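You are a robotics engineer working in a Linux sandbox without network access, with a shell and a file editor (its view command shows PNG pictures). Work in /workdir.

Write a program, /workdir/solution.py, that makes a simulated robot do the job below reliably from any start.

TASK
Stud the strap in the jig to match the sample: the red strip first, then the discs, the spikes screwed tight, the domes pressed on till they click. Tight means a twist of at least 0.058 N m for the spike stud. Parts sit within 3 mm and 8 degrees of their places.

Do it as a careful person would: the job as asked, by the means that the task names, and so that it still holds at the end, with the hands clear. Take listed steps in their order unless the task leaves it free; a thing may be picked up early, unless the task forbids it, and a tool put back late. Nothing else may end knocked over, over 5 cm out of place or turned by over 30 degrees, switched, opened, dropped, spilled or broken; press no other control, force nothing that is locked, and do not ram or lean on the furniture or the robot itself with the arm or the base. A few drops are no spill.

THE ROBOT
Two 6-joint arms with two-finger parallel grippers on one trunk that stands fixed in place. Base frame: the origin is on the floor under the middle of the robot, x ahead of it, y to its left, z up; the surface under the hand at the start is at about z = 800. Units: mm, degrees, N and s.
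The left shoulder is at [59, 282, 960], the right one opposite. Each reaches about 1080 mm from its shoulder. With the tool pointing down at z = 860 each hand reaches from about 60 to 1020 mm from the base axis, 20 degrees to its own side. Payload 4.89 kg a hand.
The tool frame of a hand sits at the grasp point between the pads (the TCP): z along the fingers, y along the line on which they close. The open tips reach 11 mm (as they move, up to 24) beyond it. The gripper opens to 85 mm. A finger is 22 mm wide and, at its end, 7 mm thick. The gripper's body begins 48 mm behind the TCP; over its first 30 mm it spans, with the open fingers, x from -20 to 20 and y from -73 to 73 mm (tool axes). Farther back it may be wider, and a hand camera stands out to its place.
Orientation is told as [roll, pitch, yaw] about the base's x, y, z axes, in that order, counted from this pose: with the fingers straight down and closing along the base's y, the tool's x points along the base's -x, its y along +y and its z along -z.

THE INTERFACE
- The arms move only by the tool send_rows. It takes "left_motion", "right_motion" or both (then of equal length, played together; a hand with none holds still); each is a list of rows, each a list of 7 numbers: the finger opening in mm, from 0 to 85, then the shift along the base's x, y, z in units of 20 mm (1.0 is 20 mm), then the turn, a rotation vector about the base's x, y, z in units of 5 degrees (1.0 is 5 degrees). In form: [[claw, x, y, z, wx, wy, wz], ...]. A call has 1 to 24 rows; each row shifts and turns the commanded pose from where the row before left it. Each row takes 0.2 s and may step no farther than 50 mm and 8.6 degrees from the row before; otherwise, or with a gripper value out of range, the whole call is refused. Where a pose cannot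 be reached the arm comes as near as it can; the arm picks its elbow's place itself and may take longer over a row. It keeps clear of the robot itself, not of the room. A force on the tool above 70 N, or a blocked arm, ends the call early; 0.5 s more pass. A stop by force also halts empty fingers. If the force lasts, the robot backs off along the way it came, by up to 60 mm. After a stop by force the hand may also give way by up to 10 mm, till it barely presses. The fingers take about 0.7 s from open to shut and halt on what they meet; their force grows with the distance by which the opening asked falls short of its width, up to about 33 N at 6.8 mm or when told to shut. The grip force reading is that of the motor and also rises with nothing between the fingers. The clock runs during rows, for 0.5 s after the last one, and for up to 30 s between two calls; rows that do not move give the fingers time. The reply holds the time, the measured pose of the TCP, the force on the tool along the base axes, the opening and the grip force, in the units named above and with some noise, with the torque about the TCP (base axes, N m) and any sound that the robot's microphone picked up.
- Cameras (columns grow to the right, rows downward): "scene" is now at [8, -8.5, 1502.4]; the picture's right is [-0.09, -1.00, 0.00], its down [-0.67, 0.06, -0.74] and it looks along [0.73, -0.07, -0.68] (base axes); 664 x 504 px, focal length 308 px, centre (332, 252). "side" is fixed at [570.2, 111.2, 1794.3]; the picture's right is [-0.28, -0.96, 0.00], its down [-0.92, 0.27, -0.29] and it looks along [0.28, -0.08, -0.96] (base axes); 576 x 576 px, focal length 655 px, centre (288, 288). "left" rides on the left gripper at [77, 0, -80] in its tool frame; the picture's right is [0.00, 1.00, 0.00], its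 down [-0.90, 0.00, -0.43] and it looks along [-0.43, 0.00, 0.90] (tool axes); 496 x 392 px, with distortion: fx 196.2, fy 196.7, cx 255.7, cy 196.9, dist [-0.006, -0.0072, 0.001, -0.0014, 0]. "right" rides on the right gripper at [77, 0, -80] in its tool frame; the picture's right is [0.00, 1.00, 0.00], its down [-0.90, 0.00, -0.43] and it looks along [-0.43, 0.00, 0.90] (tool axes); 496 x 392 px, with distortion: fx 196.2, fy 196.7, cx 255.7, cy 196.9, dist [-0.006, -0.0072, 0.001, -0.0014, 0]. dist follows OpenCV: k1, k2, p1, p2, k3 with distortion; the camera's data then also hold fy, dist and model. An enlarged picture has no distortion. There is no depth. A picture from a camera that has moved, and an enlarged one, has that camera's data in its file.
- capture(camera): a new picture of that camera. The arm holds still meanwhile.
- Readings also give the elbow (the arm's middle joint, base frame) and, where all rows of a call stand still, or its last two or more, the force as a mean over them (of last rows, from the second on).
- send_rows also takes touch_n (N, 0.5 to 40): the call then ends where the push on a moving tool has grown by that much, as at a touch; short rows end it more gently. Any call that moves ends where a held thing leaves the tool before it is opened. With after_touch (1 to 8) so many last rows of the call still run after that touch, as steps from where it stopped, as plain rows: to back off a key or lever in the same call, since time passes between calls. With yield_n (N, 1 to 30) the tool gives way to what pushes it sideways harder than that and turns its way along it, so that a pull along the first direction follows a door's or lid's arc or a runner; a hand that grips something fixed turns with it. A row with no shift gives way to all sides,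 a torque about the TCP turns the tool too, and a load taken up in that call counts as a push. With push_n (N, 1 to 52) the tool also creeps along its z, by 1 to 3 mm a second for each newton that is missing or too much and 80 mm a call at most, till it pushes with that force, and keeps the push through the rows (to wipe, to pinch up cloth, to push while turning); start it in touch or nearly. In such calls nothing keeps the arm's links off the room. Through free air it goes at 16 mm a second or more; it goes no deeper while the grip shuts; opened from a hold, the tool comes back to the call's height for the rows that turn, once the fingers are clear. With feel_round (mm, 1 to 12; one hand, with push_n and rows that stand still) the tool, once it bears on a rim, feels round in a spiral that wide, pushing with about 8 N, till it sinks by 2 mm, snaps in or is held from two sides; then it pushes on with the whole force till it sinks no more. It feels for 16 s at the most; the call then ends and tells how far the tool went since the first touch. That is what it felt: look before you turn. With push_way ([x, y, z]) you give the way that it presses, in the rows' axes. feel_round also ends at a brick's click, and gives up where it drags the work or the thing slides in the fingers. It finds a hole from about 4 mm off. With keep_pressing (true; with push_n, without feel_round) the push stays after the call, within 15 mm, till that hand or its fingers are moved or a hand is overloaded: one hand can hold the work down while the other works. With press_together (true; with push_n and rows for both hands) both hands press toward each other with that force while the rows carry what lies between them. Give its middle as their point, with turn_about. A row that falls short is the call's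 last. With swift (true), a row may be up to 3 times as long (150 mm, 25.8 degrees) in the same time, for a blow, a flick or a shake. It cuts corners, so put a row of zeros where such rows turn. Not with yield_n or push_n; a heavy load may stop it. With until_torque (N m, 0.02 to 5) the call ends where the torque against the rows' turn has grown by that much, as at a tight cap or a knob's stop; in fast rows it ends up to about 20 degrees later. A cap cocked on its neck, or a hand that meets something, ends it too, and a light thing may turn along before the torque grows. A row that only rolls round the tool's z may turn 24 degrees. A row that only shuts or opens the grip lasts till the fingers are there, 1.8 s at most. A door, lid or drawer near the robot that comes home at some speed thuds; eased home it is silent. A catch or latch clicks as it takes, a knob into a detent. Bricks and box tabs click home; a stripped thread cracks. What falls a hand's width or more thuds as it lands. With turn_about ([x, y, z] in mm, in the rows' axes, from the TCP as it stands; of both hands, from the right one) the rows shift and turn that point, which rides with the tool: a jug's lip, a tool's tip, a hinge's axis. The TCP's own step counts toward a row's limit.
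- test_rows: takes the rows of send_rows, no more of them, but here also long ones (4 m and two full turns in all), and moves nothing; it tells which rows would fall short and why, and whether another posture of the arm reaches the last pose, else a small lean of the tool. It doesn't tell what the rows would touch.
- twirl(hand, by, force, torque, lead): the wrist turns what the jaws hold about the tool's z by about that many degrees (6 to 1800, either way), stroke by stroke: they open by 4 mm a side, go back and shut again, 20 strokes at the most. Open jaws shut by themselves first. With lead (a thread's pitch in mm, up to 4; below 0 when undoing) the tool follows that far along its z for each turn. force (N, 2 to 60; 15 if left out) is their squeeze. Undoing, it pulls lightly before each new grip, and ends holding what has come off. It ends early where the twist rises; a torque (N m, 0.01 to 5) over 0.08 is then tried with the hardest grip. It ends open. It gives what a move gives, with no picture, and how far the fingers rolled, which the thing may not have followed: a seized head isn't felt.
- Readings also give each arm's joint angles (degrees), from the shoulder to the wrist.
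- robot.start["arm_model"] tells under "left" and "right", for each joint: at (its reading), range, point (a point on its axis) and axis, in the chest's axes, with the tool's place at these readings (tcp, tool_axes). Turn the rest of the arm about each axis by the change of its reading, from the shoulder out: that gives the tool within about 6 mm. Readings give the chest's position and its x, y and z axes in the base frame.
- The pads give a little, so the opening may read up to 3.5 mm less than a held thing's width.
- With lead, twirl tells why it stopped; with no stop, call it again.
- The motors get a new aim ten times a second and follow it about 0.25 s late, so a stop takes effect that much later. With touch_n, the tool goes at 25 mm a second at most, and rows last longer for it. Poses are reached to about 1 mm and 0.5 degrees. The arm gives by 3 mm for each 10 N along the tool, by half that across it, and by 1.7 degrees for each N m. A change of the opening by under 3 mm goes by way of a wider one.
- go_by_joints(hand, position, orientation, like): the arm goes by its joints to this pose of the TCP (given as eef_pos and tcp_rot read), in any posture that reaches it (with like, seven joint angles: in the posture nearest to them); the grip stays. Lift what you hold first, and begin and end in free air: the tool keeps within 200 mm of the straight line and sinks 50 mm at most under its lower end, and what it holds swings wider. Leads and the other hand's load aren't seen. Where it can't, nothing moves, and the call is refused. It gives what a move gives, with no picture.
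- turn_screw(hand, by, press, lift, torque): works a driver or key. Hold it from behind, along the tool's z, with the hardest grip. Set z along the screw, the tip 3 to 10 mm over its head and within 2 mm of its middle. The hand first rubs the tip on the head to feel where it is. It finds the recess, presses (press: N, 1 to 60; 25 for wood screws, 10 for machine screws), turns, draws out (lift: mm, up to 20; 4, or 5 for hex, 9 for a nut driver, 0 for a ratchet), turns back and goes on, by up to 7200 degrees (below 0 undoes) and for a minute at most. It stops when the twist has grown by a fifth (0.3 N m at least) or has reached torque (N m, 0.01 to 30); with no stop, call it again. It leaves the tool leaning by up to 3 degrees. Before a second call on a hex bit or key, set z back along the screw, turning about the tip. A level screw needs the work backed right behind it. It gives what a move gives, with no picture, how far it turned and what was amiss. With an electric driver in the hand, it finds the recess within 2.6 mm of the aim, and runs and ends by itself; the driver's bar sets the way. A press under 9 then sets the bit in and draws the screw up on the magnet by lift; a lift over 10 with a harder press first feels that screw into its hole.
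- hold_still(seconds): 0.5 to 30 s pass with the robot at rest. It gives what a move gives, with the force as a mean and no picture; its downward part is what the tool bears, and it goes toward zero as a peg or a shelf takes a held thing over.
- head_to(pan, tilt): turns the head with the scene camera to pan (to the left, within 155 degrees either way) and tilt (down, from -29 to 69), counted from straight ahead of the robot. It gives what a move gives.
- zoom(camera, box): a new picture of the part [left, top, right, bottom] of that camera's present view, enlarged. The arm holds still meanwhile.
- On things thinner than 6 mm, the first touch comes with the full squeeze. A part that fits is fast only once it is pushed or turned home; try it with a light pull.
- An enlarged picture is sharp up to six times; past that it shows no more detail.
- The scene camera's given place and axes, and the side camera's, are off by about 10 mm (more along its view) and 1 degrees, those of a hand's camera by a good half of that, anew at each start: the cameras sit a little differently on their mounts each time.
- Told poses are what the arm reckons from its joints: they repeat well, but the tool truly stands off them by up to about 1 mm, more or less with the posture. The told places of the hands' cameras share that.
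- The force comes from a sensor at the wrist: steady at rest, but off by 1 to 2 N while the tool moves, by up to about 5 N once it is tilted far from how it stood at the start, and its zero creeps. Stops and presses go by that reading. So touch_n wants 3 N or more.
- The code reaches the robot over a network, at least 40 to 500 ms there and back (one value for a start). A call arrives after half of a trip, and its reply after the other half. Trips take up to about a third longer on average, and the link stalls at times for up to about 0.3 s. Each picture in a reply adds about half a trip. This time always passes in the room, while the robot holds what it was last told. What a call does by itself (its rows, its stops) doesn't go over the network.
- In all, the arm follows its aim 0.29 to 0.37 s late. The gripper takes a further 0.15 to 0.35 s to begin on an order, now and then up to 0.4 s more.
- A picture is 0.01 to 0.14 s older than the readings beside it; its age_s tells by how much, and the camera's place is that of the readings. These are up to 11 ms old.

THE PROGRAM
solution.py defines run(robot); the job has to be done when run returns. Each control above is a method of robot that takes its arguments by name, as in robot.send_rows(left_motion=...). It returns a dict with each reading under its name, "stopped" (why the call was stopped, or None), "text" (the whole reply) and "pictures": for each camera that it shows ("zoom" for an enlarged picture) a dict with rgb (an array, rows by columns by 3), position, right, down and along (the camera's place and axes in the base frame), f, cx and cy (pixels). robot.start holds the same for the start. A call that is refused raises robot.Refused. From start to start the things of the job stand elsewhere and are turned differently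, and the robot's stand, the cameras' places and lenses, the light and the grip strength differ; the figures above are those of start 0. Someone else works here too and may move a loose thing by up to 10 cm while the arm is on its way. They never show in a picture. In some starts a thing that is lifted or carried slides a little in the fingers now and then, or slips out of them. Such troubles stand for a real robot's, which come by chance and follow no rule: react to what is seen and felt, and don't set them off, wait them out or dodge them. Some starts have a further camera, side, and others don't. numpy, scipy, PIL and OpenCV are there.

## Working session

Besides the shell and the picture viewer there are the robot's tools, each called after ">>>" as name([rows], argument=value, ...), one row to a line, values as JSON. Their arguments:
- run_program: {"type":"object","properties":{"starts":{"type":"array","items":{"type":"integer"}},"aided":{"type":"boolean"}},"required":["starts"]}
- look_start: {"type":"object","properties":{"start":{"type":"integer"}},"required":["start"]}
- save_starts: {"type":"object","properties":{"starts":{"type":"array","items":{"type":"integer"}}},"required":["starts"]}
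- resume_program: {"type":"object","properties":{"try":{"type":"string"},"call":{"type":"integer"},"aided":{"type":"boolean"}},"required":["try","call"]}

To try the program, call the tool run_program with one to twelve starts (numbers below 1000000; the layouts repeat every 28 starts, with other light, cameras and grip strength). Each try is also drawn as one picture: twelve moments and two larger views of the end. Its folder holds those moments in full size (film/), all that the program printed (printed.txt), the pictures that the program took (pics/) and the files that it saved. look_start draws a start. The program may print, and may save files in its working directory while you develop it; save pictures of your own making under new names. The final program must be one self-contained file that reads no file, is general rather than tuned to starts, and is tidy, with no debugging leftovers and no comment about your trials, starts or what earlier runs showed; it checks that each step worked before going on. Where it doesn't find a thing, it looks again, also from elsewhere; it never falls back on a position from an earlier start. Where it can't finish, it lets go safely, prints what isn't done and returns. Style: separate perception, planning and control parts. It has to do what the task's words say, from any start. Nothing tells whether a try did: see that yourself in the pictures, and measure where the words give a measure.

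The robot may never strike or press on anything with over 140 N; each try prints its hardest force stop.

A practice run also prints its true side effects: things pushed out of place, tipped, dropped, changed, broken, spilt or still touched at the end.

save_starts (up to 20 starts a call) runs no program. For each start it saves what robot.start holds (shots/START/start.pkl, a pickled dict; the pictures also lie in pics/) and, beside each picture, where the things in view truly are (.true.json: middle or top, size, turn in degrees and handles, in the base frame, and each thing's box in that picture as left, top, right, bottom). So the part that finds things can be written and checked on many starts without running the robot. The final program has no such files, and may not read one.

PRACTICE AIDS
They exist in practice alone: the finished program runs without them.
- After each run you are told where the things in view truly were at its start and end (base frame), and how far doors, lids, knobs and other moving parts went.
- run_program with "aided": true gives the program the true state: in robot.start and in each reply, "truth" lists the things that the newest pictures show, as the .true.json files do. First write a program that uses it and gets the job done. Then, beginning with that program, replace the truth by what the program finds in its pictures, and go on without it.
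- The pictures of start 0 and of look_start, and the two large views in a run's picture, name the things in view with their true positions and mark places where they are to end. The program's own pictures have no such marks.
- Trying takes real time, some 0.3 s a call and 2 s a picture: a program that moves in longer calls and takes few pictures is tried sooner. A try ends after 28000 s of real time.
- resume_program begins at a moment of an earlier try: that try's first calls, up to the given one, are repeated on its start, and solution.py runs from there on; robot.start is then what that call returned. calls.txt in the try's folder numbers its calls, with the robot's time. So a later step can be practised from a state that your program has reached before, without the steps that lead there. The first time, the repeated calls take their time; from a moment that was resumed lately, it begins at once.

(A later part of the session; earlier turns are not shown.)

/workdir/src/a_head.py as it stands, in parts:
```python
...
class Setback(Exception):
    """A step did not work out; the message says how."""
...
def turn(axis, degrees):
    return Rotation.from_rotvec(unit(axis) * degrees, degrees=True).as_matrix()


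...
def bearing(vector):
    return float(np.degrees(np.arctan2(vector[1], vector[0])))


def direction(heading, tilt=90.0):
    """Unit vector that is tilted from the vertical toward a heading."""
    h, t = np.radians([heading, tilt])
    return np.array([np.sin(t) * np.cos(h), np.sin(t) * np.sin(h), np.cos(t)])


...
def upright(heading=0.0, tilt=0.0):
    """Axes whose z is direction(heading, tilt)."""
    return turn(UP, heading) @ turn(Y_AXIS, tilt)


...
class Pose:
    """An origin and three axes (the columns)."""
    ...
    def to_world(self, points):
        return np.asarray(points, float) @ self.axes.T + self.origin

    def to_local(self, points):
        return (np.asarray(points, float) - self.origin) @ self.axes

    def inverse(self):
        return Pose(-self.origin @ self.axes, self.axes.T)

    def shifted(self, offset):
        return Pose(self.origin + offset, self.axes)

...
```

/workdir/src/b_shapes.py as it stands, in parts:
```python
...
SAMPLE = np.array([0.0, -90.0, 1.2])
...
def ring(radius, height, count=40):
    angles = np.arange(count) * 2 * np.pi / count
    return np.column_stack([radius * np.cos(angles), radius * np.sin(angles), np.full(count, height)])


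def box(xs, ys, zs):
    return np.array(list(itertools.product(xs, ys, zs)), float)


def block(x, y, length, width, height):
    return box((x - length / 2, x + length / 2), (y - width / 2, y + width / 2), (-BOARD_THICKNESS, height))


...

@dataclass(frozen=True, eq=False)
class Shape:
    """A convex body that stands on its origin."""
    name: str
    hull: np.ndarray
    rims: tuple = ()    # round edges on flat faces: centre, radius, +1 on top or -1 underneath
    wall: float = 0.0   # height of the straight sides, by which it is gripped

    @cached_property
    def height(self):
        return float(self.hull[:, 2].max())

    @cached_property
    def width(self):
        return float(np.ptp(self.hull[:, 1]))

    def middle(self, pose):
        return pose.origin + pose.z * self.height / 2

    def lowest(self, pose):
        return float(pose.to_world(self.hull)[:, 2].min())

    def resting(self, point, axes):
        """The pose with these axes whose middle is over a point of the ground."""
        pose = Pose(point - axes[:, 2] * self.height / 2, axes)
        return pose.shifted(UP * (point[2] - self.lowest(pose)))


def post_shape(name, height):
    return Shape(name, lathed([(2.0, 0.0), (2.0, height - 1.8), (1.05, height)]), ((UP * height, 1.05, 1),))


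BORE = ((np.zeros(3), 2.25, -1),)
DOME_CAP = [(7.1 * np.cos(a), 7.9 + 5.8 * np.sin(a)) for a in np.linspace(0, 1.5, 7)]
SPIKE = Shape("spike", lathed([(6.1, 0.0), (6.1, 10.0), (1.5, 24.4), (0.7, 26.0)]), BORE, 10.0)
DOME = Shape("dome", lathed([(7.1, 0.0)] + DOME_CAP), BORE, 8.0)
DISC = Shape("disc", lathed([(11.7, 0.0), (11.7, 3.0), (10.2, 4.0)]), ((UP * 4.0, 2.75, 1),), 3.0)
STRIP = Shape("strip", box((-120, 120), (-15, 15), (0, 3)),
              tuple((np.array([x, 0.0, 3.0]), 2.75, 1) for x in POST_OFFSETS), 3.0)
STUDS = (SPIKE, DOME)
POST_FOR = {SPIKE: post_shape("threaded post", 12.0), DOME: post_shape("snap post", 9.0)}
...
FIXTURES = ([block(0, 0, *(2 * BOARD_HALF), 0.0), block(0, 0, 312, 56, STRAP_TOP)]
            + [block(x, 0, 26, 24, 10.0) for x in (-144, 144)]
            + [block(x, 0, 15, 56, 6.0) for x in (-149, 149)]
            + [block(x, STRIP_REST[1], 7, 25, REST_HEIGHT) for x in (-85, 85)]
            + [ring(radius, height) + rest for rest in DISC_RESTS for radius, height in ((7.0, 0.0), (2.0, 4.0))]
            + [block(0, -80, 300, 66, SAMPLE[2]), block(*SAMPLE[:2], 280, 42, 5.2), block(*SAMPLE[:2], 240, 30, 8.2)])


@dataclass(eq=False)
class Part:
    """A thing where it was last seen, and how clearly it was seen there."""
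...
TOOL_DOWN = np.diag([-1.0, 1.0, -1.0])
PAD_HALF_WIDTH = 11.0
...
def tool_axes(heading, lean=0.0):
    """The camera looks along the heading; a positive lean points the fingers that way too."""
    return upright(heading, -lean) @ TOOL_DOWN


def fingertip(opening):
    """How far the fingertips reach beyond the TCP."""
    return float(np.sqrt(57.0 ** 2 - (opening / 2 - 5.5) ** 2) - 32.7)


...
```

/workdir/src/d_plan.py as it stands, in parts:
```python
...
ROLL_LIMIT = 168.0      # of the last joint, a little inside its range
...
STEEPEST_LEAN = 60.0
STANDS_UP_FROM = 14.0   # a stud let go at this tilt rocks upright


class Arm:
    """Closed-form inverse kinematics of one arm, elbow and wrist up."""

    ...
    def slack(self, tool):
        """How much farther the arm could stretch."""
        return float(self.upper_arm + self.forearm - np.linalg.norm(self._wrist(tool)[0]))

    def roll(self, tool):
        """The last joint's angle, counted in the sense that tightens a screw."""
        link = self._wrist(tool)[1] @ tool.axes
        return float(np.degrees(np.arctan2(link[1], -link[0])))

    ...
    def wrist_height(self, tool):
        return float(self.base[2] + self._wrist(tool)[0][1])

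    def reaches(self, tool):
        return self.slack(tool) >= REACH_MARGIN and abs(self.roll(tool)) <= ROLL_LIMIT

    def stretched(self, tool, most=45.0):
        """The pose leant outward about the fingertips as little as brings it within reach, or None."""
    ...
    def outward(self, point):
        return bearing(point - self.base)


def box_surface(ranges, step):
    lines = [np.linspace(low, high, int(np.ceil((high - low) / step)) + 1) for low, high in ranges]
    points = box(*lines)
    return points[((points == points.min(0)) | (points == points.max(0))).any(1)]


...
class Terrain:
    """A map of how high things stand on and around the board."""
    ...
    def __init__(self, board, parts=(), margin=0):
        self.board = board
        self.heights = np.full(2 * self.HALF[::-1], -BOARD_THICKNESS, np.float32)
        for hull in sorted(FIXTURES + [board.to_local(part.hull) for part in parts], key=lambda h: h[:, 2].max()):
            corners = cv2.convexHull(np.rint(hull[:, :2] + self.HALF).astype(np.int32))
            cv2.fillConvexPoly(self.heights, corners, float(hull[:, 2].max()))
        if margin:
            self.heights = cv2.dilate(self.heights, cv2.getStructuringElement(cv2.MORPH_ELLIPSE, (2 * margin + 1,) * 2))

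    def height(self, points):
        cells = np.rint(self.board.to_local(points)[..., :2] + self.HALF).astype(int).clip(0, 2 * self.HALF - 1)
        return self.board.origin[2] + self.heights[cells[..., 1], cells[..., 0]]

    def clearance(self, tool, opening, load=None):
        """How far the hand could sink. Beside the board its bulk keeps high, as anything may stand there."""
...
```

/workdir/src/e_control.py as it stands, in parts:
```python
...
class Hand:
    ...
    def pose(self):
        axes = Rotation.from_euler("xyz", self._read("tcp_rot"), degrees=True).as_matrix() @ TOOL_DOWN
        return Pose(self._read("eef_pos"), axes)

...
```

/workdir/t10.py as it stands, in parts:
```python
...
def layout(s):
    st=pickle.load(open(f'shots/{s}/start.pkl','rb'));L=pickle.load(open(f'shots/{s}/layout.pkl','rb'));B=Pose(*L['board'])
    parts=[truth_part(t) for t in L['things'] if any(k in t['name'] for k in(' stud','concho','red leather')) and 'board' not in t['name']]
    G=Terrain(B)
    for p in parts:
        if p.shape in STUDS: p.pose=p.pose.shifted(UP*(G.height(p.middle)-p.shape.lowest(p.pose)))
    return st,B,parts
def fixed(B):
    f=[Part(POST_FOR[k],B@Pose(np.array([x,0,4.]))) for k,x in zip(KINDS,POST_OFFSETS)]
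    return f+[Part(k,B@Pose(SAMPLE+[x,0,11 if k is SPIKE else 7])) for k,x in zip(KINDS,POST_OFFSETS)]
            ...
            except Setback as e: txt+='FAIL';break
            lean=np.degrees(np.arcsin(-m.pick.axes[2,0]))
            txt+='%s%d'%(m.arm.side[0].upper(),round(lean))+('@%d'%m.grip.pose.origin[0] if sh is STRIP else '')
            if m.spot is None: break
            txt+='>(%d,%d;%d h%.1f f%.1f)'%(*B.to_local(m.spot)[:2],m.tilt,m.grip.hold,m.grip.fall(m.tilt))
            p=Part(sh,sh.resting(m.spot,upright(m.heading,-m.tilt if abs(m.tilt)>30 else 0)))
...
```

View /workdir/v/a.png

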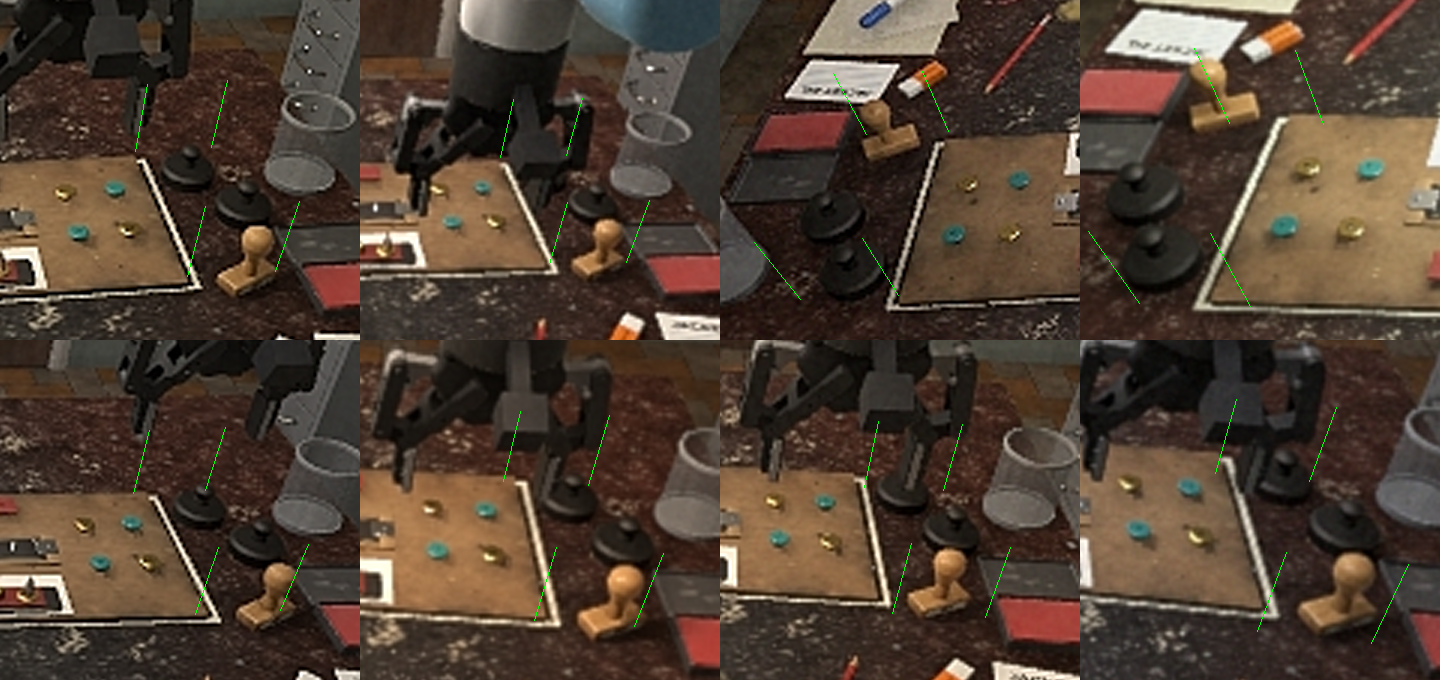

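```bash
cd /workdir; cp -r src src_old; python3 - <<'E'
import re
s=open('src/d_plan.py').read()
head=s[:s.index('@dataclass(frozen=True, eq=False)\nclass Grip')]
tail='''@dataclass(frozen=True, eq=False)
class Grip:
    """Where a part sits between the pads: its pose in the tool frame."""
    shape: Shape
    pose: Pose

    @classmethod
    def closing_on(cls, part, tool):
        """What becomes of a part when the pads centre and square it."""
        local = tool.inverse() @ part.pose
        if abs(local.z[1]) > 0.7:
            axes, level = turn(UP, -90 * np.sign(local.z[1])) @ turn(Y_AXIS, 90) @ turn(X_AXIS, 180), part.shape.height / 2
        else:
            axes, level = turn(Y_AXIS, np.degrees(np.arctan2(local.z[0], local.z[2]))), part.shape.wall / 2
        return cls(part.shape, Pose(local.to_world(UP * level) * [1, 0, 1] - axes[:, 2] * level, axes))

    @property
    def width(self):
        return self.shape.height if abs(self.pose.z[1]) > 0.7 else self.shape.width

    @cached_property
    def surface(self):
        points = box_surface(((-120, 120), (-15, 15), (0, 3)), 4.0) if self.shape is STRIP else self.shape.hull
        return self.pose.to_world(points)

    @property
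    def hold(self):
        """How deep the line of contact lies inside the pads, on average and up to 3 mm."""
        line = self.pose.to_world(np.outer(np.linspace(0, self.shape.wall, 9), UP))
        inside = np.minimum(PAD_HALF_WIDTH - np.abs(line[:, 0]), fingertip(self.width) - line[:, 2])
        return float(inside.clip(0, 3).mean())

    def tool_for(self, foot, heading, tilt=0.0):
        """The tool pose that puts the part's foot there, tilted away from the heading."""
        return Pose(foot, upright(heading, -tilt)) @ self.pose.inverse()

    def fall(self, tilt=0.0):
        """How far the part is above the fingertips when it is tilted so."""
        tool = self.tool_for(np.zeros(3), 0.0, tilt)
        return self.shape.lowest(tool @ self.pose) - lowest_corner(tool, self.width)

    def tool_on(self, spot, heading, tilt=0.0):
        """The tool pose at which the part, or the fingertips under it, meet the ground at a spot."""
        foot = self.shape.resting(spot, upright(heading, -tilt)).origin
        return self.tool_for(foot + UP * max(self.fall(tilt), 0.0), heading, tilt)


def lowest_corner(tool, opening):
    return float(tool.origin[2] + tool.z[2] * fingertip(opening) - PAD_HALF_WIDTH * abs(tool.axes[2, 0]))


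@dataclass(eq=False)
class Pick:
    """A way to take hold of a part."""
    arm: Arm
    tool: Pose
    grip: Grip
    cost: float


@dataclass(eq=False)
class Move:
    """A pick and a putting down: on the seat or, for a new grip, on a spot of the board."""
    pick: Pick
    heading: float
    cost: float
    spot: np.ndarray = None
    tilt: float = 0.0


class Planner:
    """Finds the next move for a part among the things that stand around it."""

    def __init__(self, arms, board, part, others):
        self.arms, self.board, self.part = arms, board, part
        self.terrain = Terrain(board, others, margin=1)
        self.roomy = Terrain(board, others, margin=5)

    def next_move(self, seat):
        """Straight to the seat if that can be done, else to a spot from where it is easier."""
        if self.part.pose.tilt > 30:
            moves = self._standing_up() or self._laying_out()
        else:
            moves = self._to_seat(self.part, seat) or self._relaying(seat)
        if not moves:
            raise Setback(f"no hand can get at the {self.part.shape.name}")
        return min(moves, key=lambda move: move.cost)

    @cached_property
    def free_spots(self):
        """Open places on the board, the nearest first."""
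        places = self.board.to_world(box(np.arange(-275, 276, 25), np.arange(-90, 91, 30), [0.0]))
        around = np.vstack([ring(radius, 0.0, 32) for radius in (0, 8, 16, 24)])
        level = np.abs(self.roomy.height(places[:, None] + around) - self.board.origin[2]).max(1) < 0.5
        return sorted(places[level], key=lambda place: gap(place, self.part.middle))

    def setting_down(self, pick, spot, headings=EVERY_HEADING, tilt=0.0):
        """The cheapest move that puts a part on a spot, or None."""
        moves = []
        for heading in headings:
            cost = self._room(pick.arm, pick.grip.tool_on(spot, heading, tilt), pick.grip.width + RELEASE_ROOM)
            if cost is not None:
                moves.append(Move(pick, heading, pick.cost + cost + gap(spot, self.part.middle) / 100, spot, tilt))
        return min(moves, key=lambda move: move.cost, default=None)

    def _room(self, arm, tool, opening):
        """A cost for a tool pose, or None if it is out of reach or too close to something."""
        if not arm.reaches(tool) or arm.wrist_height(tool) < self.board.origin[2] + 125:
            return None
        if self.terrain.clearance(tool, opening) < -0.6:
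            return None
        crowded = self.roomy.clearance(tool, opening + 4) < -1.5
        return 3.0 * crowded + abs(arm.roll(tool)) / 100 + max(20.0 - arm.slack(tool), 0.0) / 20

    def _grasp(self, part, heading, lean, tilt, along):
        """The tool pose that holds a part best, if it is to be let go at that tilt."""
        shape, axes, lying = part.shape, tool_axes(heading, lean), part.pose.tilt > 30
        level = shape.lowest(part.pose) + (0.5 if lying else 1.5 if shape in STUDS else -2.0 - min(abs(lean), 20.0) / 14)
        width = Grip.closing_on(part, Pose(part.middle, axes)).width
        waist = part.pose.to_world(UP * (shape.wall if width == shape.width else shape.height) / 2)
        tool = Pose(waist - axes[:, 2] * fingertip(width), axes)
        tool = tool.shifted(UP * (level - lowest_corner(tool, width)))
        way = direction(heading)

        def merit(offset):
            grip = Grip.closing_on(part, tool.shifted(offset))
            return grip.hold - 0.2 * max(grip.fall(tilt) - 2.0, 0.0) - 0.03 * abs(offset @ way)

        best = (-np.inf, None)
        for hoped, shift in sorted(((merit(way * shift), shift) for shift in np.arange(-10, 10.1, 1.25)), reverse=True):
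            if hoped <= best[0]:
                break
            lift = max(0.4 - self.terrain.clearance(tool.shifted(way * (shift + along)), width + APPROACH_ROOM), 0.0)
            best = max(best, (merit(way * shift + UP * lift), tuple(way * shift + UP * lift)))
        tool = tool.shifted(best[1])
        return tool.shifted(way * along), Grip.closing_on(part, tool).hold

    def _pick(self, arm, part, headings, lean, tilt=0.0, along=0.0):
        """The cheapest pick with one of these headings, or None."""
        picks = []
        for heading in headings:
            rough = Pose(part.middle + direction(heading) * along + UP * 15, tool_axes(heading, lean))
            if arm.slack(rough) < -25 or abs(arm.roll(rough)) > ROLL_LIMIT + 5:
                continue
            tool, hold = self._grasp(part, heading, lean, tilt, along)
            grip = Grip.closing_on(part, tool)
            cost = self._room(arm, tool, grip.width + APPROACH_ROOM)
            if cost is not None and hold > 0.8:
                askew = abs(np.degrees(part.pose.z @ direction(heading))) if part.pose.tilt < 30 else 0.0
                aside = abs((part.middle - tool.to_world(UP * 20)) @ direction(heading))
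                picks.append(Pick(arm, tool, grip, cost + 2 * (3.0 - hold) + askew / 2 + aside / 10 + abs(lean) / 5))
        return min(picks, key=lambda pick: pick.cost, default=None)

    def _upright_picks(self, arm, part):
        """Picks of an upright part, with ever more lean."""
        if part.shape is STRIP:
            headings = bearing(part.pose.axes[:, 0]) + np.array([0.0, 180.0])
            choices = [([heading], lean, along) for lean in (0, 10, -10, 20, -20, -30, -40)
                       for along in (0, -25, 25, -50, 50) for heading in headings]
        else:
            ahead = arm.outward(part.middle)
            choices = [(EVERY_HEADING + bearing(self.board.axes[:, 0]), 0, 0)]
            choices += [(ahead + np.arange(-75, 76, 15), lean, 0) for lean in (5, 10, 15, 20, 25)]
            choices += [(ahead + np.array([-140, -120, 120, 140]), lean, 0) for lean in (-30, -40)]
        return filter(None, (self._pick(arm, part, headings, lean, along=along) for headings, lean, along in choices))

    def _to_seat(self, part, seat):
        moves = []
        for arm in self.arms:
            for pick in itertools.islice(self._upright_picks(arm, part), 1 if part.shape is SPIKE else None):
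                if moves and pick.tool.tilt < 180 - 5 * min(move.cost for move in moves):
                    break
                moves += filter(None, [self.seating(pick, seat)])
        return moves

    def seating(self, pick, seat):
        """The cheapest move that puts a part on its seat, or None."""
        arm, grip, along = pick.arm, pick.grip, bearing(seat.axes[:, 0])
        if grip.shape is SPIKE:
            tool = screwing_pose(arm, seat)
            centred = abs(grip.pose.origin[0]) < 1.0 and grip.pose.tilt > 170 and pick.tool.tilt > 179
            return Move(pick, arm.outward(seat.origin), pick.cost + 2 * (180 - tool.tilt)) if tool and centred else None
        moves = []
        for heading in along + (np.array([0.0, 180.0]) if grip.shape is STRIP else EVERY_HEADING):
            tool = grip.tool_for(seat.origin + UP * (max(grip.fall(), 0.0) + 1.0), heading)
            cost = self._room(arm, tool, grip.width + RELEASE_ROOM)
            swung = grip.shape is STRIP and tool.axes[:, 0] @ pick.tool.axes[:, 0] < 0
            if cost is not None and arm.stretched(tool.shifted(UP * 14), most=1.0):
                moves.append(Move(pick, heading, pick.cost + cost + 20 * swung))
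        return min(moves, key=lambda move: move.cost, default=None)

    def _relaying(self, seat):
        """Moves to a spot from where a hand can take the part straight to its seat."""
        shape = self.part.shape
        picks = [pick for arm in self.arms for pick in itertools.islice(self._upright_picks(arm, self.part), 3)]
        takers = [arm for arm in self.arms if shape is not SPIKE or screwing_pose(arm, seat)]
        spots = [spot for spot in self.free_spots if any(within_easy_reach(arm, spot) for arm in takers)]
        spots.sort(key=lambda spot: gap(spot, self.part.middle) + gap(spot, seat.origin))
        for pick in sorted(picks, key=lambda pick: pick.cost):
            for spot in spots:
                move = self.setting_down(pick, spot)
                if move and self._to_seat(Part(shape, Pose(spot)), seat):
                    return [move]
        return []

    def _tipping_pick(self, arm, part, tilt):
        """A pick from over the tip of a lying stud that lets it be brought to this tilt, or None."""
        lean = max(part.pose.tilt - tilt - STEEPEST_LEAN, 0.0)
        headings = [bearing(-part.pose.z)] if part.pose.tilt < 165 else EVERY_HEADING
        return self._pick(arm, part, headings, lean, tilt) if lean <= 36 else None

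    def _standing_up(self):
        moves = []
        for pick in filter(None, (self._tipping_pick(arm, self.part, STANDS_UP_FROM) for arm in self.arms)):
            spots = (spot for spot in self.free_spots if within_easy_reach(pick.arm, spot))
            options = filter(None, (self.setting_down(pick, spot, tilt=STANDS_UP_FROM) for spot in spots))
            moves += itertools.islice(options, 6)
        return moves

    def _laying_out(self):
        """Moves that put a stud on its side where, and pointing so that, it can be stood up."""
        shape, moves = self.part.shape, []
        for arm in self.arms:
            for pick, tilt in itertools.islice(self._lying_picks(arm), 1):
                for spot in self.free_spots:
                    headings = [heading for heading in EVERY_HEADING[::2]
                                if self._tipping_pick(arm, Part(shape, shape.resting(spot, upright(heading, -tilt))), STANDS_UP_FROM)]
                    move = self.setting_down(pick, spot, headings, tilt)
                    if move:
                        moves.append(move)
                        break
        return moves

    def _lying_picks(self, arm):
        """Picks of a stud that is not upright, each with the tilt at which to lay it down."""
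        part, tip = self.part, bearing(self.part.pose.z)
        if part.pose.tilt > 120:
            groups = [[(self._tipping_pick(arm, part, 90.0), 90.0)]]
        else:
            groups = ([(self._pick(arm, part, [tip + around], sign * lean, tilt), tilt)
                       for around, tilt in ((180, 88.0), (0, -88.0), (90, 88.0), (-90, 88.0))
                       for sign in ((1, -1) if lean else (1,))] for lean in (0, 10, 20, 30))
        for group in groups:
            yield from sorted((option for option in group if option[0]),
                              key=lambda option: option[0].cost + 5 * (option[0].grip.width != part.shape.width))


def within_easy_reach(arm, spot):
    return arm.slack(Pose(spot + UP * 26, TOOL_DOWN)) > 12


def screwing_pose(arm, seat):
    """The tool over a spike on its post, as near to upright as the reach allows, or None."""
    return arm.stretched(Pose(seat.origin + UP * 31, tool_axes(arm.outward(seat.origin))), most=2.5)
'''
head=head.replace('''STANDS_UP_FROM = 14.0   # a stud let go at this tilt rocks upright
''','''STANDS_UP_FROM = 14.0   # a stud let go at this tilt rocks upright
APPROACH_ROOM = 10.0    # the fingers open this much wider than a part to take it
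RELEASE_ROOM = 7.0      # and this much to let it go
EVERY_HEADING = np.arange(0.0, 360.0, 15.0)
''')
open('src/d_plan.py','w').write(head+tail)
b=open('src/b_shapes.py').read()
b=b.replace('''block(*SAMPLE[:2], 240, 30, 8.2)])
''','''block(*SAMPLE[:2], 240, 30, 8.2)])
# Room that is left to the tools which stand beyond the board's far end.
TOOL_CORNER = [block(470, 0, 280, 400, 70.0), block(530, 0, 160, 400, 125.0)]
''')
open('src/b_shapes.py','w').write(b)
s=open('src/d_plan.py').read()
s=s.replace('''        for hull in sorted(FIXTURES + [board.to_local(part.hull) for part in parts], key=lambda h: h[:, 2].max()):''','''        hulls = FIXTURES + TOOL_CORNER + [board.to_local(part.hull) for part in parts]
        for hull in sorted(hulls, key=lambda points: points[:, 2].max()):''')
open('src/d_plan.py','w').write(s)
t=open('t10.py').read()
t=t.replace('m.pick.axes','m.pick.tool.axes').replace('m.arm','m.pick.arm').replace('m.grip','m.pick.grip')
t=t.replace("txt+='>(","assert m.pick.grip.width!=sh.width or 1;txt+='E'*(m.pick.grip.width!=sh.width)+'>(")
open('t10.py','w').write(t)
E
python3 - <<'E'
import sys; sys.path.insert(0,'/workdir')
from dev import *
for around in (90,-90):
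    p=Part(DOME,DOME.resting(np.zeros(3),upright(30,90)));T=Pose(p.middle+UP*18,tool_axes(30+around))
    g=Grip.closing_on(p,T);print(g.pose.z,(T.inverse()@p.pose).z,g.pose.axes[:,0],g.tool_for(np.zeros(3),0,90).z,g.width,g.hold,g.fall(90))
E
python3 t10.py
```

```text
[-0. -1. -0.] [-0. -1. -0.] [ 0.  0. -1.] [ 0.  0. -1.] 13.685470922303516 3.0 -0.815817444826278
[-0.  1. -0.] [-0.  1. -0.] [ 0. -0. -1.] [ 0.  0. -1.] 13.685470922303516 3.0 -0.815817444826278
0 [835. -40.] R10@-17 R0 R0 R0 R0 L0 L0 L0 L0>(-200,-90;0 h2.3 f-0.5)R0 L0 L0 R0 2.2s
1 [885. -90.] R-40@-8 R5 R0 R0 R0 L0 FAIL R0 L0>(-200,-90;0 h2.3 f-0.3)R0 L10 L20 R5 2.4s
2 [565.  40.] R0@0 R0 L0 L0 L0 R0 L0 L10>(-150,60;0 h1.9 f-1.5)R0 R33>(-275,-60;14 h2.5 f6.9)L0 L0 R0 R0 3.0s
3 [615.  90.] R0@0 R0 L0 L0 L0 R0 L0 R0 L0 R0 R0 R0E>(-275,-90;88 h3.0 f-0.7)R14>(-275,-90;14 h2.8 f2.6)R0 2.2s
4 [ 835. -140.] R0@0 R0 R0 R0 R0 L0 L0>(-225,-30;0 h2.0 f-1.5)R0 L5>(-200,-30;0 h1.8 f-1.5)R0 L0>(-225,-60;0 h2.3 f-0.6)R0 L5 L15 L0>(-275,0;-88 h3.0 f1.9)L14>(-275,-30;14 h2.8 f2.6)R5 3.6s
5 [615.  90.] R0@0 R0 L0 L0 L0 L0 R0 R0 R33>(-250,-90;14 h2.5 f6.9)L0 R0 R0 L0 2.7s
6 [835.  60.] L10@7 R15 R5 R0 R0 L0 L10>(-225,-60;0 h1.9 f-1.5)L0 L33>(-275,60;14 h2.5 f6.9)L0 L33>(-275,60;14 h2.5 f6.9)L0 L0 L0 L0 2.4s
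7 [835. -40.] R10@-17 R0 R0 R0 R0 L0 R0 L33>(-250,-90;14 h2.5 f6.9)L0 L33>(-275,-60;14 h2.5 f6.9)L0>(-200,-90;0 h2.0 f-1.5)R0 L0 L0 L15 2.4s
8 [835.  60.] L10@7 R15 R5 R0 R0 L0 L0 L0 L18>(-275,-90;14 h2.2 f3.7)L0 L0 L0 L0 2.3s
9 [835. -40.] R10@-17 R0 R0 R0 R0 L0 L0 L0>(-200,60;0 h2.0 f-1.5)L0 L18>(-275,60;14 h2.2 f3.7)L0>(-200,-90;0 h2.0 f-1.5)R0 L0 L0 L10 2.6s
10 [615.  90.] R0@0 R0 L0 L0 L0 L0 L0 L0 L0 R0 R0 R0 2.1s
11 [885.  60.] L-40@11 R25 R15 R10 R0 L10>(-200,30;0 h1.9 f-1.5)L0 L0 L0>(-275,0;-88 h3.0 f-0.3)L14>(-275,-60;14 h2.5 f2.9)L0 L33>(-275,-90;14 h2.5 f6.9)L5>(200,-90;0 h1.8 f-1.5)R0 L0 L0 L5 2.6s
12 [835. -90.] R10@7 R0 R0 R0 R0 L5>(-175,60;0 h1.8 f-1.5)L0 L0 L0>(-200,-90;0 h2.0 f-1.5)R0 L0>(-200,-60;0 h2.0 f-1.5)R0 R0 L10 L20 3.0s
13 [615.  90.] R0@0 R0 L0 L0 L0 L0>(-125,60;0 h2.0 f-1.5)L0 L0 R0 R0 R0 R0 R0 4.0s
14 [565.  40.] R0@0 R0 L0 L0 L0 R0 L0 L0 L0 L0 R0 R0 3.0s
15 [835. -40.] R10@-17 R0 R0 R0 R0 L0 L0 L0>(-200,0;0 h2.0 f-1.5)L0 L0>(-200,-90;0 h2.0 f-1.5)R0 L0 L0 R0 3.0s
16 [835.  10.] L20@8 R10 R0 R0 R0 L0 L0 L0 L5>(200,-90;0 h1.8 f-1.5)R0 L0 L0 L0 2.4s
17 [565.  40.] R0@0 R0 L0 L0 L0 L0 L0 L0>(-250,-30;0 h2.0 f-1.5)L0 R18>(-275,60;14 h2.2 f3.7)L0 L0 R0 R16>(-275,-90;14 h2.5 f2.4)R0 3.1s
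18 [ 835. -140.] R0@0 R0 R0 R0 R0 L0 L5>(-200,-60;0 h1.8 f-1.5)R0 R0 L5>(-200,-60;0 h1.8 f-1.5)R0 L5 R0 L25 2.6s
19 [835.  60.] L10@7 R15 R5 R0 R0 L0 L0 L0 L0 L0 L0 L0 1.8s
20 [835. -40.] R10@-17 R0 R0 R0 R0 L0 L0 L0 L16>(-275,90;14 h2.0 f3.7)L0>(-200,-90;0 h2.0 f-1.5)R0 L0 L0 L10 2.5s
21 [835.  10.] L20@8 R10 R0 R0 R0 L0 L0 L0 L5>(200,-90;0 h1.8 f-1.5)R0 L0 L0 L0 2.2s
22 [835.  10.] L20@8 R10 R0 R0 R0 L0 L0 L0 L5>(200,-90;0 h1.8 f-1.5)R0 L0 L0 L30>(-275,-90;90 h2.2 f2.4)L16>(-275,-90;14 h2.5 f2.4)L0 2.9s
23 [615.  90.] R0@0 R0 L0 L0 L0 R0 R0 L0 R33>(-275,-60;14 h2.5 f6.9)L0 R0 R0 R0 2.1s
24 [835.  60.] L10@7 R15 R5 R0 R0 L0 L0 L0 L0 L0 L0 L0 1.7s
25 [835.  10.] L20@8 R10 R0 R0 R0 L0 L0 L0 L0>(-275,0;-88 h3.0 f-0.3)L14>(-275,-60;14 h2.5 f2.9)L5>(200,-90;0 h1.8 f-1.5)R0 L0 L0 L16>(-275,-90;14 h2.5 f2.4)L0 2.2s
26 [835. -90.] R10@7 R0 R0 R0 R0 L0 L0 L0>(-200,-60;0 h2.0 f-1.5)R0 L0>(-200,-60;0 h2.0 f-1.5)R0 L0 L5 L20 2.4s
27 [ 835. -140.] R0@0 R0 R0 R0 R0 L0 L0>(-200,-90;0 h2.0 f-1.5)R0 R0 L0>(-275,-60;0 h2.0 f-1.5)R0 R0 L15 L25 2.9s
```

```bash
cd /workdir; sed -i 's|return 3.0 \* crowded + abs(arm.roll(tool)) / 100 + max(20.0 - arm.slack(tool), 0.0) / 20|strained = max(20.0 - arm.slack(tool), 0.0) / 20 + abs(arm.roll(tool)) / 100 + abs(tool.origin[1] - arm.base[1]) / 300\n        return 3.0 * crowded + strained|' src/d_plan.py; cat > t11.py <<'E'
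from t10 import *
for s,xy,i in ((1,(-329,54),2),(6,(-321,-90),2),(11,(-173,21),0),(2,(-316,94),4)):
    st,B,parts=layout(s);arms=[Arm(st,k) for k in('left','right')];F=fixed(B)
    p=min(parts,key=lambda p:gap(B.to_local(p.middle),xy));parts.remove(p)
    P=Planner(arms,B,p,F+parts);seat=B@Pose(np.array([POST_OFFSETS[i],0,11]))
    print(s,p.pose.origin,[screwing_pose(a,seat) and screwing_pose(a,seat).tilt for a in arms])
    for a in arms:
        for k in itertools.islice(P._upright_picks(a,p),3): print('  ',a.side,k.cost,k.tool.tilt,bearing(-k.tool.axes[:,0]),k.grip.pose.origin,k.grip.hold,k.tool.origin)
    print([ (B.to_local(x)[:2],[round(a.slack(Pose(x+UP*26,TOOL_DOWN))) for a in arms]) for x in P.free_spots if B.to_local(x)[1]<-80])
E
python3 t11.py
```

```text
1 [939.  239.  800.3] [None, 180.0]
   left 3.2670127351585885 180.0 -75.0 [-0.   0.  25.8] 2.0277777777777874 [939.  239.  826.1]
   left 4.80875884194506 175.00000000000009 -71.62793305446145 [ 0.21  0.   26.75] 1.7621243645127782 [938.33 241.01 826.96]
   left 6.042156483587534 170.00000000000003 48.37206694553856 [ 7.98  0.   26.35] 1.8790226628294218 [941.18 241.45 827.64]
[(array([200., -90.]), [-104, 172]), (array([225., -90.]), [-121, 176]), (array([250., -90.]), [-139, 179]), (array([275., -90.]), [-157, 181])]
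6 [745.  381.  800.3] [180.0, None]
   left 5.864431480338866 180.0 75.0 [ 1.25  0.   25.8 ] 2.0277777777777874 [745.32 382.21 826.1 ]
   left 7.324393690113244 175.00000000000009 71.7418970059968 [ 2.7   0.   26.53] 1.8347541501358238 [745.12 381.36 826.96]
   left 5.701331643075038 170.00000000000003 71.7418970059968 [ 7.98  0.   26.35] 1.8790226628294218 [746.03 384.12 827.64]
[(array([-200.,  -90.]), [215, -47]), (array([200., -90.]), [34, 178]), (array([225., -90.]), [18, 187]), (array([250., -90.]), [1, 196]), (array([275., -90.]), [-16, 203])]
11 [906. 233. 809.] [180.0, None]
   left 6.324117693249721 180.0 59.99999999999999 [ 1.25  0.   25.8 ] 2.0277777777777874 [906.62 234.08 834.8 ]
   left 7.783599131842163 175.00000000000009 47.53289166143113 [ 5.2  -0.   26.31] 1.9073839357588693 [907.95 235.13 835.66]
   left 6.213055257750471 170.00000000000003 62.53289166143115 [ 7.98  0.   26.35] 1.8790226628294218 [907.51 235.91 836.34]
[(array([-200.,  -90.]), [166, -83]), (array([-225.,  -90.]), [171, -100]), (array([-250.,  -90.]), [175, -117]), (array([-275.,  -90.]), [179, -135]), (array([200., -90.]), [-6, 132]), (array([225., -90.]), [-21, 141]), (array([250., -90.]), [-37, 148]), (array([275., -90.]), [-53, 156])]
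2 [ 471.  -276.   800.3] [180.0, 180.0]
   left 7.922648252537001 180.0 -90.00000000000001 [ 2.5  0.  25.8] 2.0277777777777874 [ 471.  -278.5  826.1]
   left 9.268324707318358 175.00000000000009 -89.4374167812224 [ 2.7  -0.   26.53] 1.8347541501358238 [ 471.   -276.38  826.96]
   left 7.657801329954995 170.00000000000003 -89.4374167812224 [ 7.98  0.   26.35] 1.8790226628294218 [ 471.03 -279.28  827.64]
   right 6.555648461573149 180.0 89.99999999999999 [-2.5  0.  25.8] 2.0277777777777874 [ 471.  -278.5  826.1]
   right 8.469960065426195 175.00000000000009 94.30867293488919 [-3.52  0.   27.07] 1.6849246098982158 [ 471.44 -281.85  826.96]
   right 10.223400648289646 170.00000000000003 94.30867293488917 [-3.1  -0.   28.31] 1.3400090059184926 [ 471.6  -283.95  827.64]
[(array([-275.,  -90.]), [33, 295]), (array([200., -90.]), [297, 30]), (array([225., -90.]), [303, 11]), (array([250., -90.]), [309, -8]), (array([275., -90.]), [314, -27])]
```

```bash
cd /workdir; python3 - <<'E'
s=open('src/d_plan.py').read()
a=s.index('    @cached_property\n    def free_spots');b=s.index('    def setting_down')
s=s[:a]+'''    @cached_property
    def free_spots(self):
        """Open places on the board, the near and roomy ones first."""
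        places = self.board.to_world(box(np.arange(-285, 286, 15), np.arange(-90, 91, 15), [0.0]))
        return sorted(places[self.terrain.open_radius(places) > 16.0], key=self._detour)

    def _detour(self, spot):
        return gap(spot, self.part.middle) + 12 * max(28.0 - float(self.terrain.open_radius(spot)), 0.0)

'''+s[b:]
s=s.replace("pick.cost + cost + gap(spot, self.part.middle) / 100, spot","pick.cost + cost + self._detour(spot) / 100, spot")
s=s.replace("spots.sort(key=lambda spot: gap(spot, self.part.middle) + gap(spot, seat.origin))","spots.sort(key=lambda spot: self._detour(spot) + gap(spot, seat.origin) / 2)")
s=s.replace('''    def height(self, points):
        cells = np.rint(self.board.to_local(points)[..., :2] + self.HALF).astype(int).clip(0, 2 * self.HALF - 1)
        return self.board.origin[2] + self.heights[cells[..., 1], cells[..., 0]]
''','''    def _cells(self, points):
        cells = np.rint(self.board.to_local(points)[..., :2] + self.HALF).astype(int).clip(0, 2 * self.HALF - 1)
        return cells[..., 1], cells[..., 0]

    def height(self, points):
        return self.board.origin[2] + self.heights[self._cells(points)]

    @cached_property
    def _open_radii(self):
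        return cv2.distanceTransform((np.abs(self.heights) < 0.5).astype(np.uint8), cv2.DIST_L2, 5)

    def open_radius(self, points):
        """How far the board's face is bare around points."""
        return self._open_radii[self._cells(points)]
''')
s=s.replace('''                aside = abs((part.middle - tool.to_world(UP * 20)) @ direction(heading))
                picks.append(Pick(arm, tool, grip, cost + 2 * (3.0 - hold) + askew / 2 + aside / 10 + abs(lean) / 5))''','''                aside = abs(grip.pose.origin[0]) * (2.0 if part.shape is SPIKE and not lean else 0.1)
                picks.append(Pick(arm, tool, grip, cost + 2 * (3.0 - hold) + askew / 2 + aside + abs(lean) / 5))''')
s=s.replace("moves += itertools.islice(options, 6)","moves += itertools.islice(options, 12)")
open('src/d_plan.py','w').write(s)
E
python3 t10.py
```

```text
0 [835. -40.] R10@-17 R0 R0 R0 R0 L0 L0 L0 L0>(-195,-75;0 h2.3 f-0.5)R0 L0 L0 R0 2.5s
1 [885. -90.] R-40@11 R5 R0 R0 R0 L0 L0>(-180,-90;0 h2.0 f-1.5)R0 R0 L0>(-195,-90;0 h2.3 f-0.3)R0 L10 L20 R5 3.0s
2 [565.  40.] L0@0 L0 L0 L0 L0 R0 R0 L10>(-240,90;0 h1.9 f-1.5)R0 R33>(-270,-30;14 h2.5 f6.9)R0 R0 R0 R0 4.9s
3 [615.  90.] L0@0 L0 L0 L0 L0 R0 R0 R0 R0 R0 R0 R0E>(-270,-90;88 h3.0 f-0.7)R14>(-270,-60;14 h2.8 f2.6)R0 3.6s
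4 [ 835. -140.] R0@0 R0 R0 R0 R0 L0 L0>(-270,-60;0 h2.0 f-1.5)R0 L5>(-195,-15;0 h1.8 f-1.5)R0 L0>(-270,-75;0 h2.3 f-0.6)R0 L5 L15 L0>(-270,0;-88 h3.0 f1.9)L14>(-270,-15;14 h2.8 f2.6)R5 4.4s
5 [615.  90.] L0@0 L0 L0 L0 L0 R0 R0 R0 R33>(-255,-90;14 h2.5 f6.9)R0 R0 R0 R0 4.2s
6 [835.  60.] L10@7 R15 R5 R0 R0 L0 L0 L33>(-180,-90;14 h2.5 f6.9)L0 L33>(-180,-90;14 h2.5 f6.9)L0 L0 L0 L0 2.9s
7 [835. -40.] R10@-17 R0 R0 R0 R0 L0 L0 L33>(-270,-90;14 h2.5 f6.9)L0 L33>(-270,-45;14 h2.5 f6.9)L0>(-195,-75;0 h2.0 f-1.5)R0 L0 L0 L15 3.2s
8 [835.  60.] L10@7 R15 R5 R0 R0 L0 L0 L0 L18>(-270,-90;14 h2.2 f3.7)L0 L0 L0 L0 2.9s
9 [835. -40.] R10@-17 R0 R0 R0 R0 L0 L0 L5>(-270,90;0 h1.7 f-1.5)L0 L18>(-270,75;14 h2.2 f3.7)L0>(-180,-75;0 h2.0 f-1.5)R0 L0 L0 L10 3.2s
10 [615.  90.] L0@0 L0 L0 L0 L0 R0 R0 R0 R0 R0 R0 L0 3.1s
11 [885.  60.] L-40@11 R25 R15 R10 R0 L0 L0 L0E>(-270,0;88 h3.0 f-1.0)L14>(-270,-15;14 h2.5 f2.9)L0 L33>(-270,-90;14 h2.5 f6.9)L0>(180,-90;0 h2.0 f-1.5)R0 L0 L0 L5 2.6s
12 [835. -90.] R0@-25 R0 R0 R0 R0 L5>(-210,75;0 h1.8 f-1.5)L0 L0 L0>(-210,-75;0 h2.0 f-1.5)R0 L0>(-195,-45;0 h2.0 f-1.5)R0 L0 L10 L20 3.3s
13 [615.  90.] L0@0 L0 L0 L0 L0 R5>(-195,0;0 h1.6 f-1.5)R0 R0 R0 R0 R0 R0 R0 4.0s
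14 [565.  40.] L0@0 L0 L0 L0 L0 R0 R0 R0 R0 R0 R0 R0 3.4s
15 [835. -40.] R10@-17 R0 R0 R0 R0 L0 L0 L5>(-270,15;0 h1.6 f-1.5)L0 L0>(-195,-75;0 h2.0 f-1.5)R0 L0 L0 R0 3.2s
16 [835.  10.] L20@8 R10 R0 R0 R0 L0 L0 L0 L0>(180,-90;0 h2.0 f-1.5)R0 L0 L0 L0 2.5s
17 [565.  40.] L0@0 L0 L0 L0 L0 R0 R0 R5>(-270,-15;0 h1.7 f-1.5)R0 R18>(-270,60;14 h2.2 f3.7)R0 R0 R0 R16>(-270,-60;14 h2.5 f2.4)R0 4.5s
18 [ 835. -140.] R0@0 R0 R0 R0 R0 L0 L5>(-180,-45;0 h1.8 f-1.5)R0 R0 L5>(-195,-15;0 h1.8 f-1.5)R0 L5 R0 L25 3.2s
19 [835.  60.] L10@7 R15 R5 R0 R0 L0 L0 L0 L0 L0 L0 L0 2.6s
20 [835. -40.] R10@-17 R0 R0 R0 R0 L0 L0 L0 L16>(-270,90;14 h2.0 f3.7)L0>(-180,-75;0 h2.0 f-1.5)R0 L0 L0 L10 3.1s
21 [835.  10.] L20@8 R10 R0 R0 R0 L0 L0 L0 L0>(180,-75;0 h2.0 f-1.5)R0 L0 L0 L0 2.8s
22 [835.  10.] L20@8 R10 R0 R0 R0 L0 L0 L0 L0>(180,-90;0 h2.0 f-1.5)R0 L0 L0 L30>(-270,-75;90 h2.2 f2.4)L16>(-270,-75;14 h2.5 f2.4)L0 4.2s
23 [615.  90.] L0@0 L0 L0 L0 L0 R0 R0 R0 R33>(-270,-90;14 h2.5 f6.9)R0 R0 R0 R0 3.9s
24 [835.  60.] L10@7 R15 R5 R0 R0 L0 L0 L0 L0 L0 L0 L0 2.6s
25 [835.  10.] L20@8 R10 R0 R0 R0 L0 L0 L0 L0E>(-270,0;88 h3.0 f-1.0)L14>(-270,-15;14 h2.5 f2.9)L0>(180,-90;0 h2.0 f-1.5)R0 L0 L0 L16>(-270,-90;14 h2.5 f2.4)L0 3.2s
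26 [835. -90.] R0@-25 R0 R0 R0 R0 L0 L0 L0>(-225,-60;0 h2.0 f-1.5)R0 L0>(-180,-45;0 h2.0 f-1.5)R0 L0 L5 L20 2.9s
27 [ 835. -140.] R0@0 R0 R0 R0 R0 L0 L0>(-195,-15;0 h2.0 f-1.5)R0 R0 L0>(-270,-60;0 h2.0 f-1.5)R0 R0 L15 L25 3.2s
```

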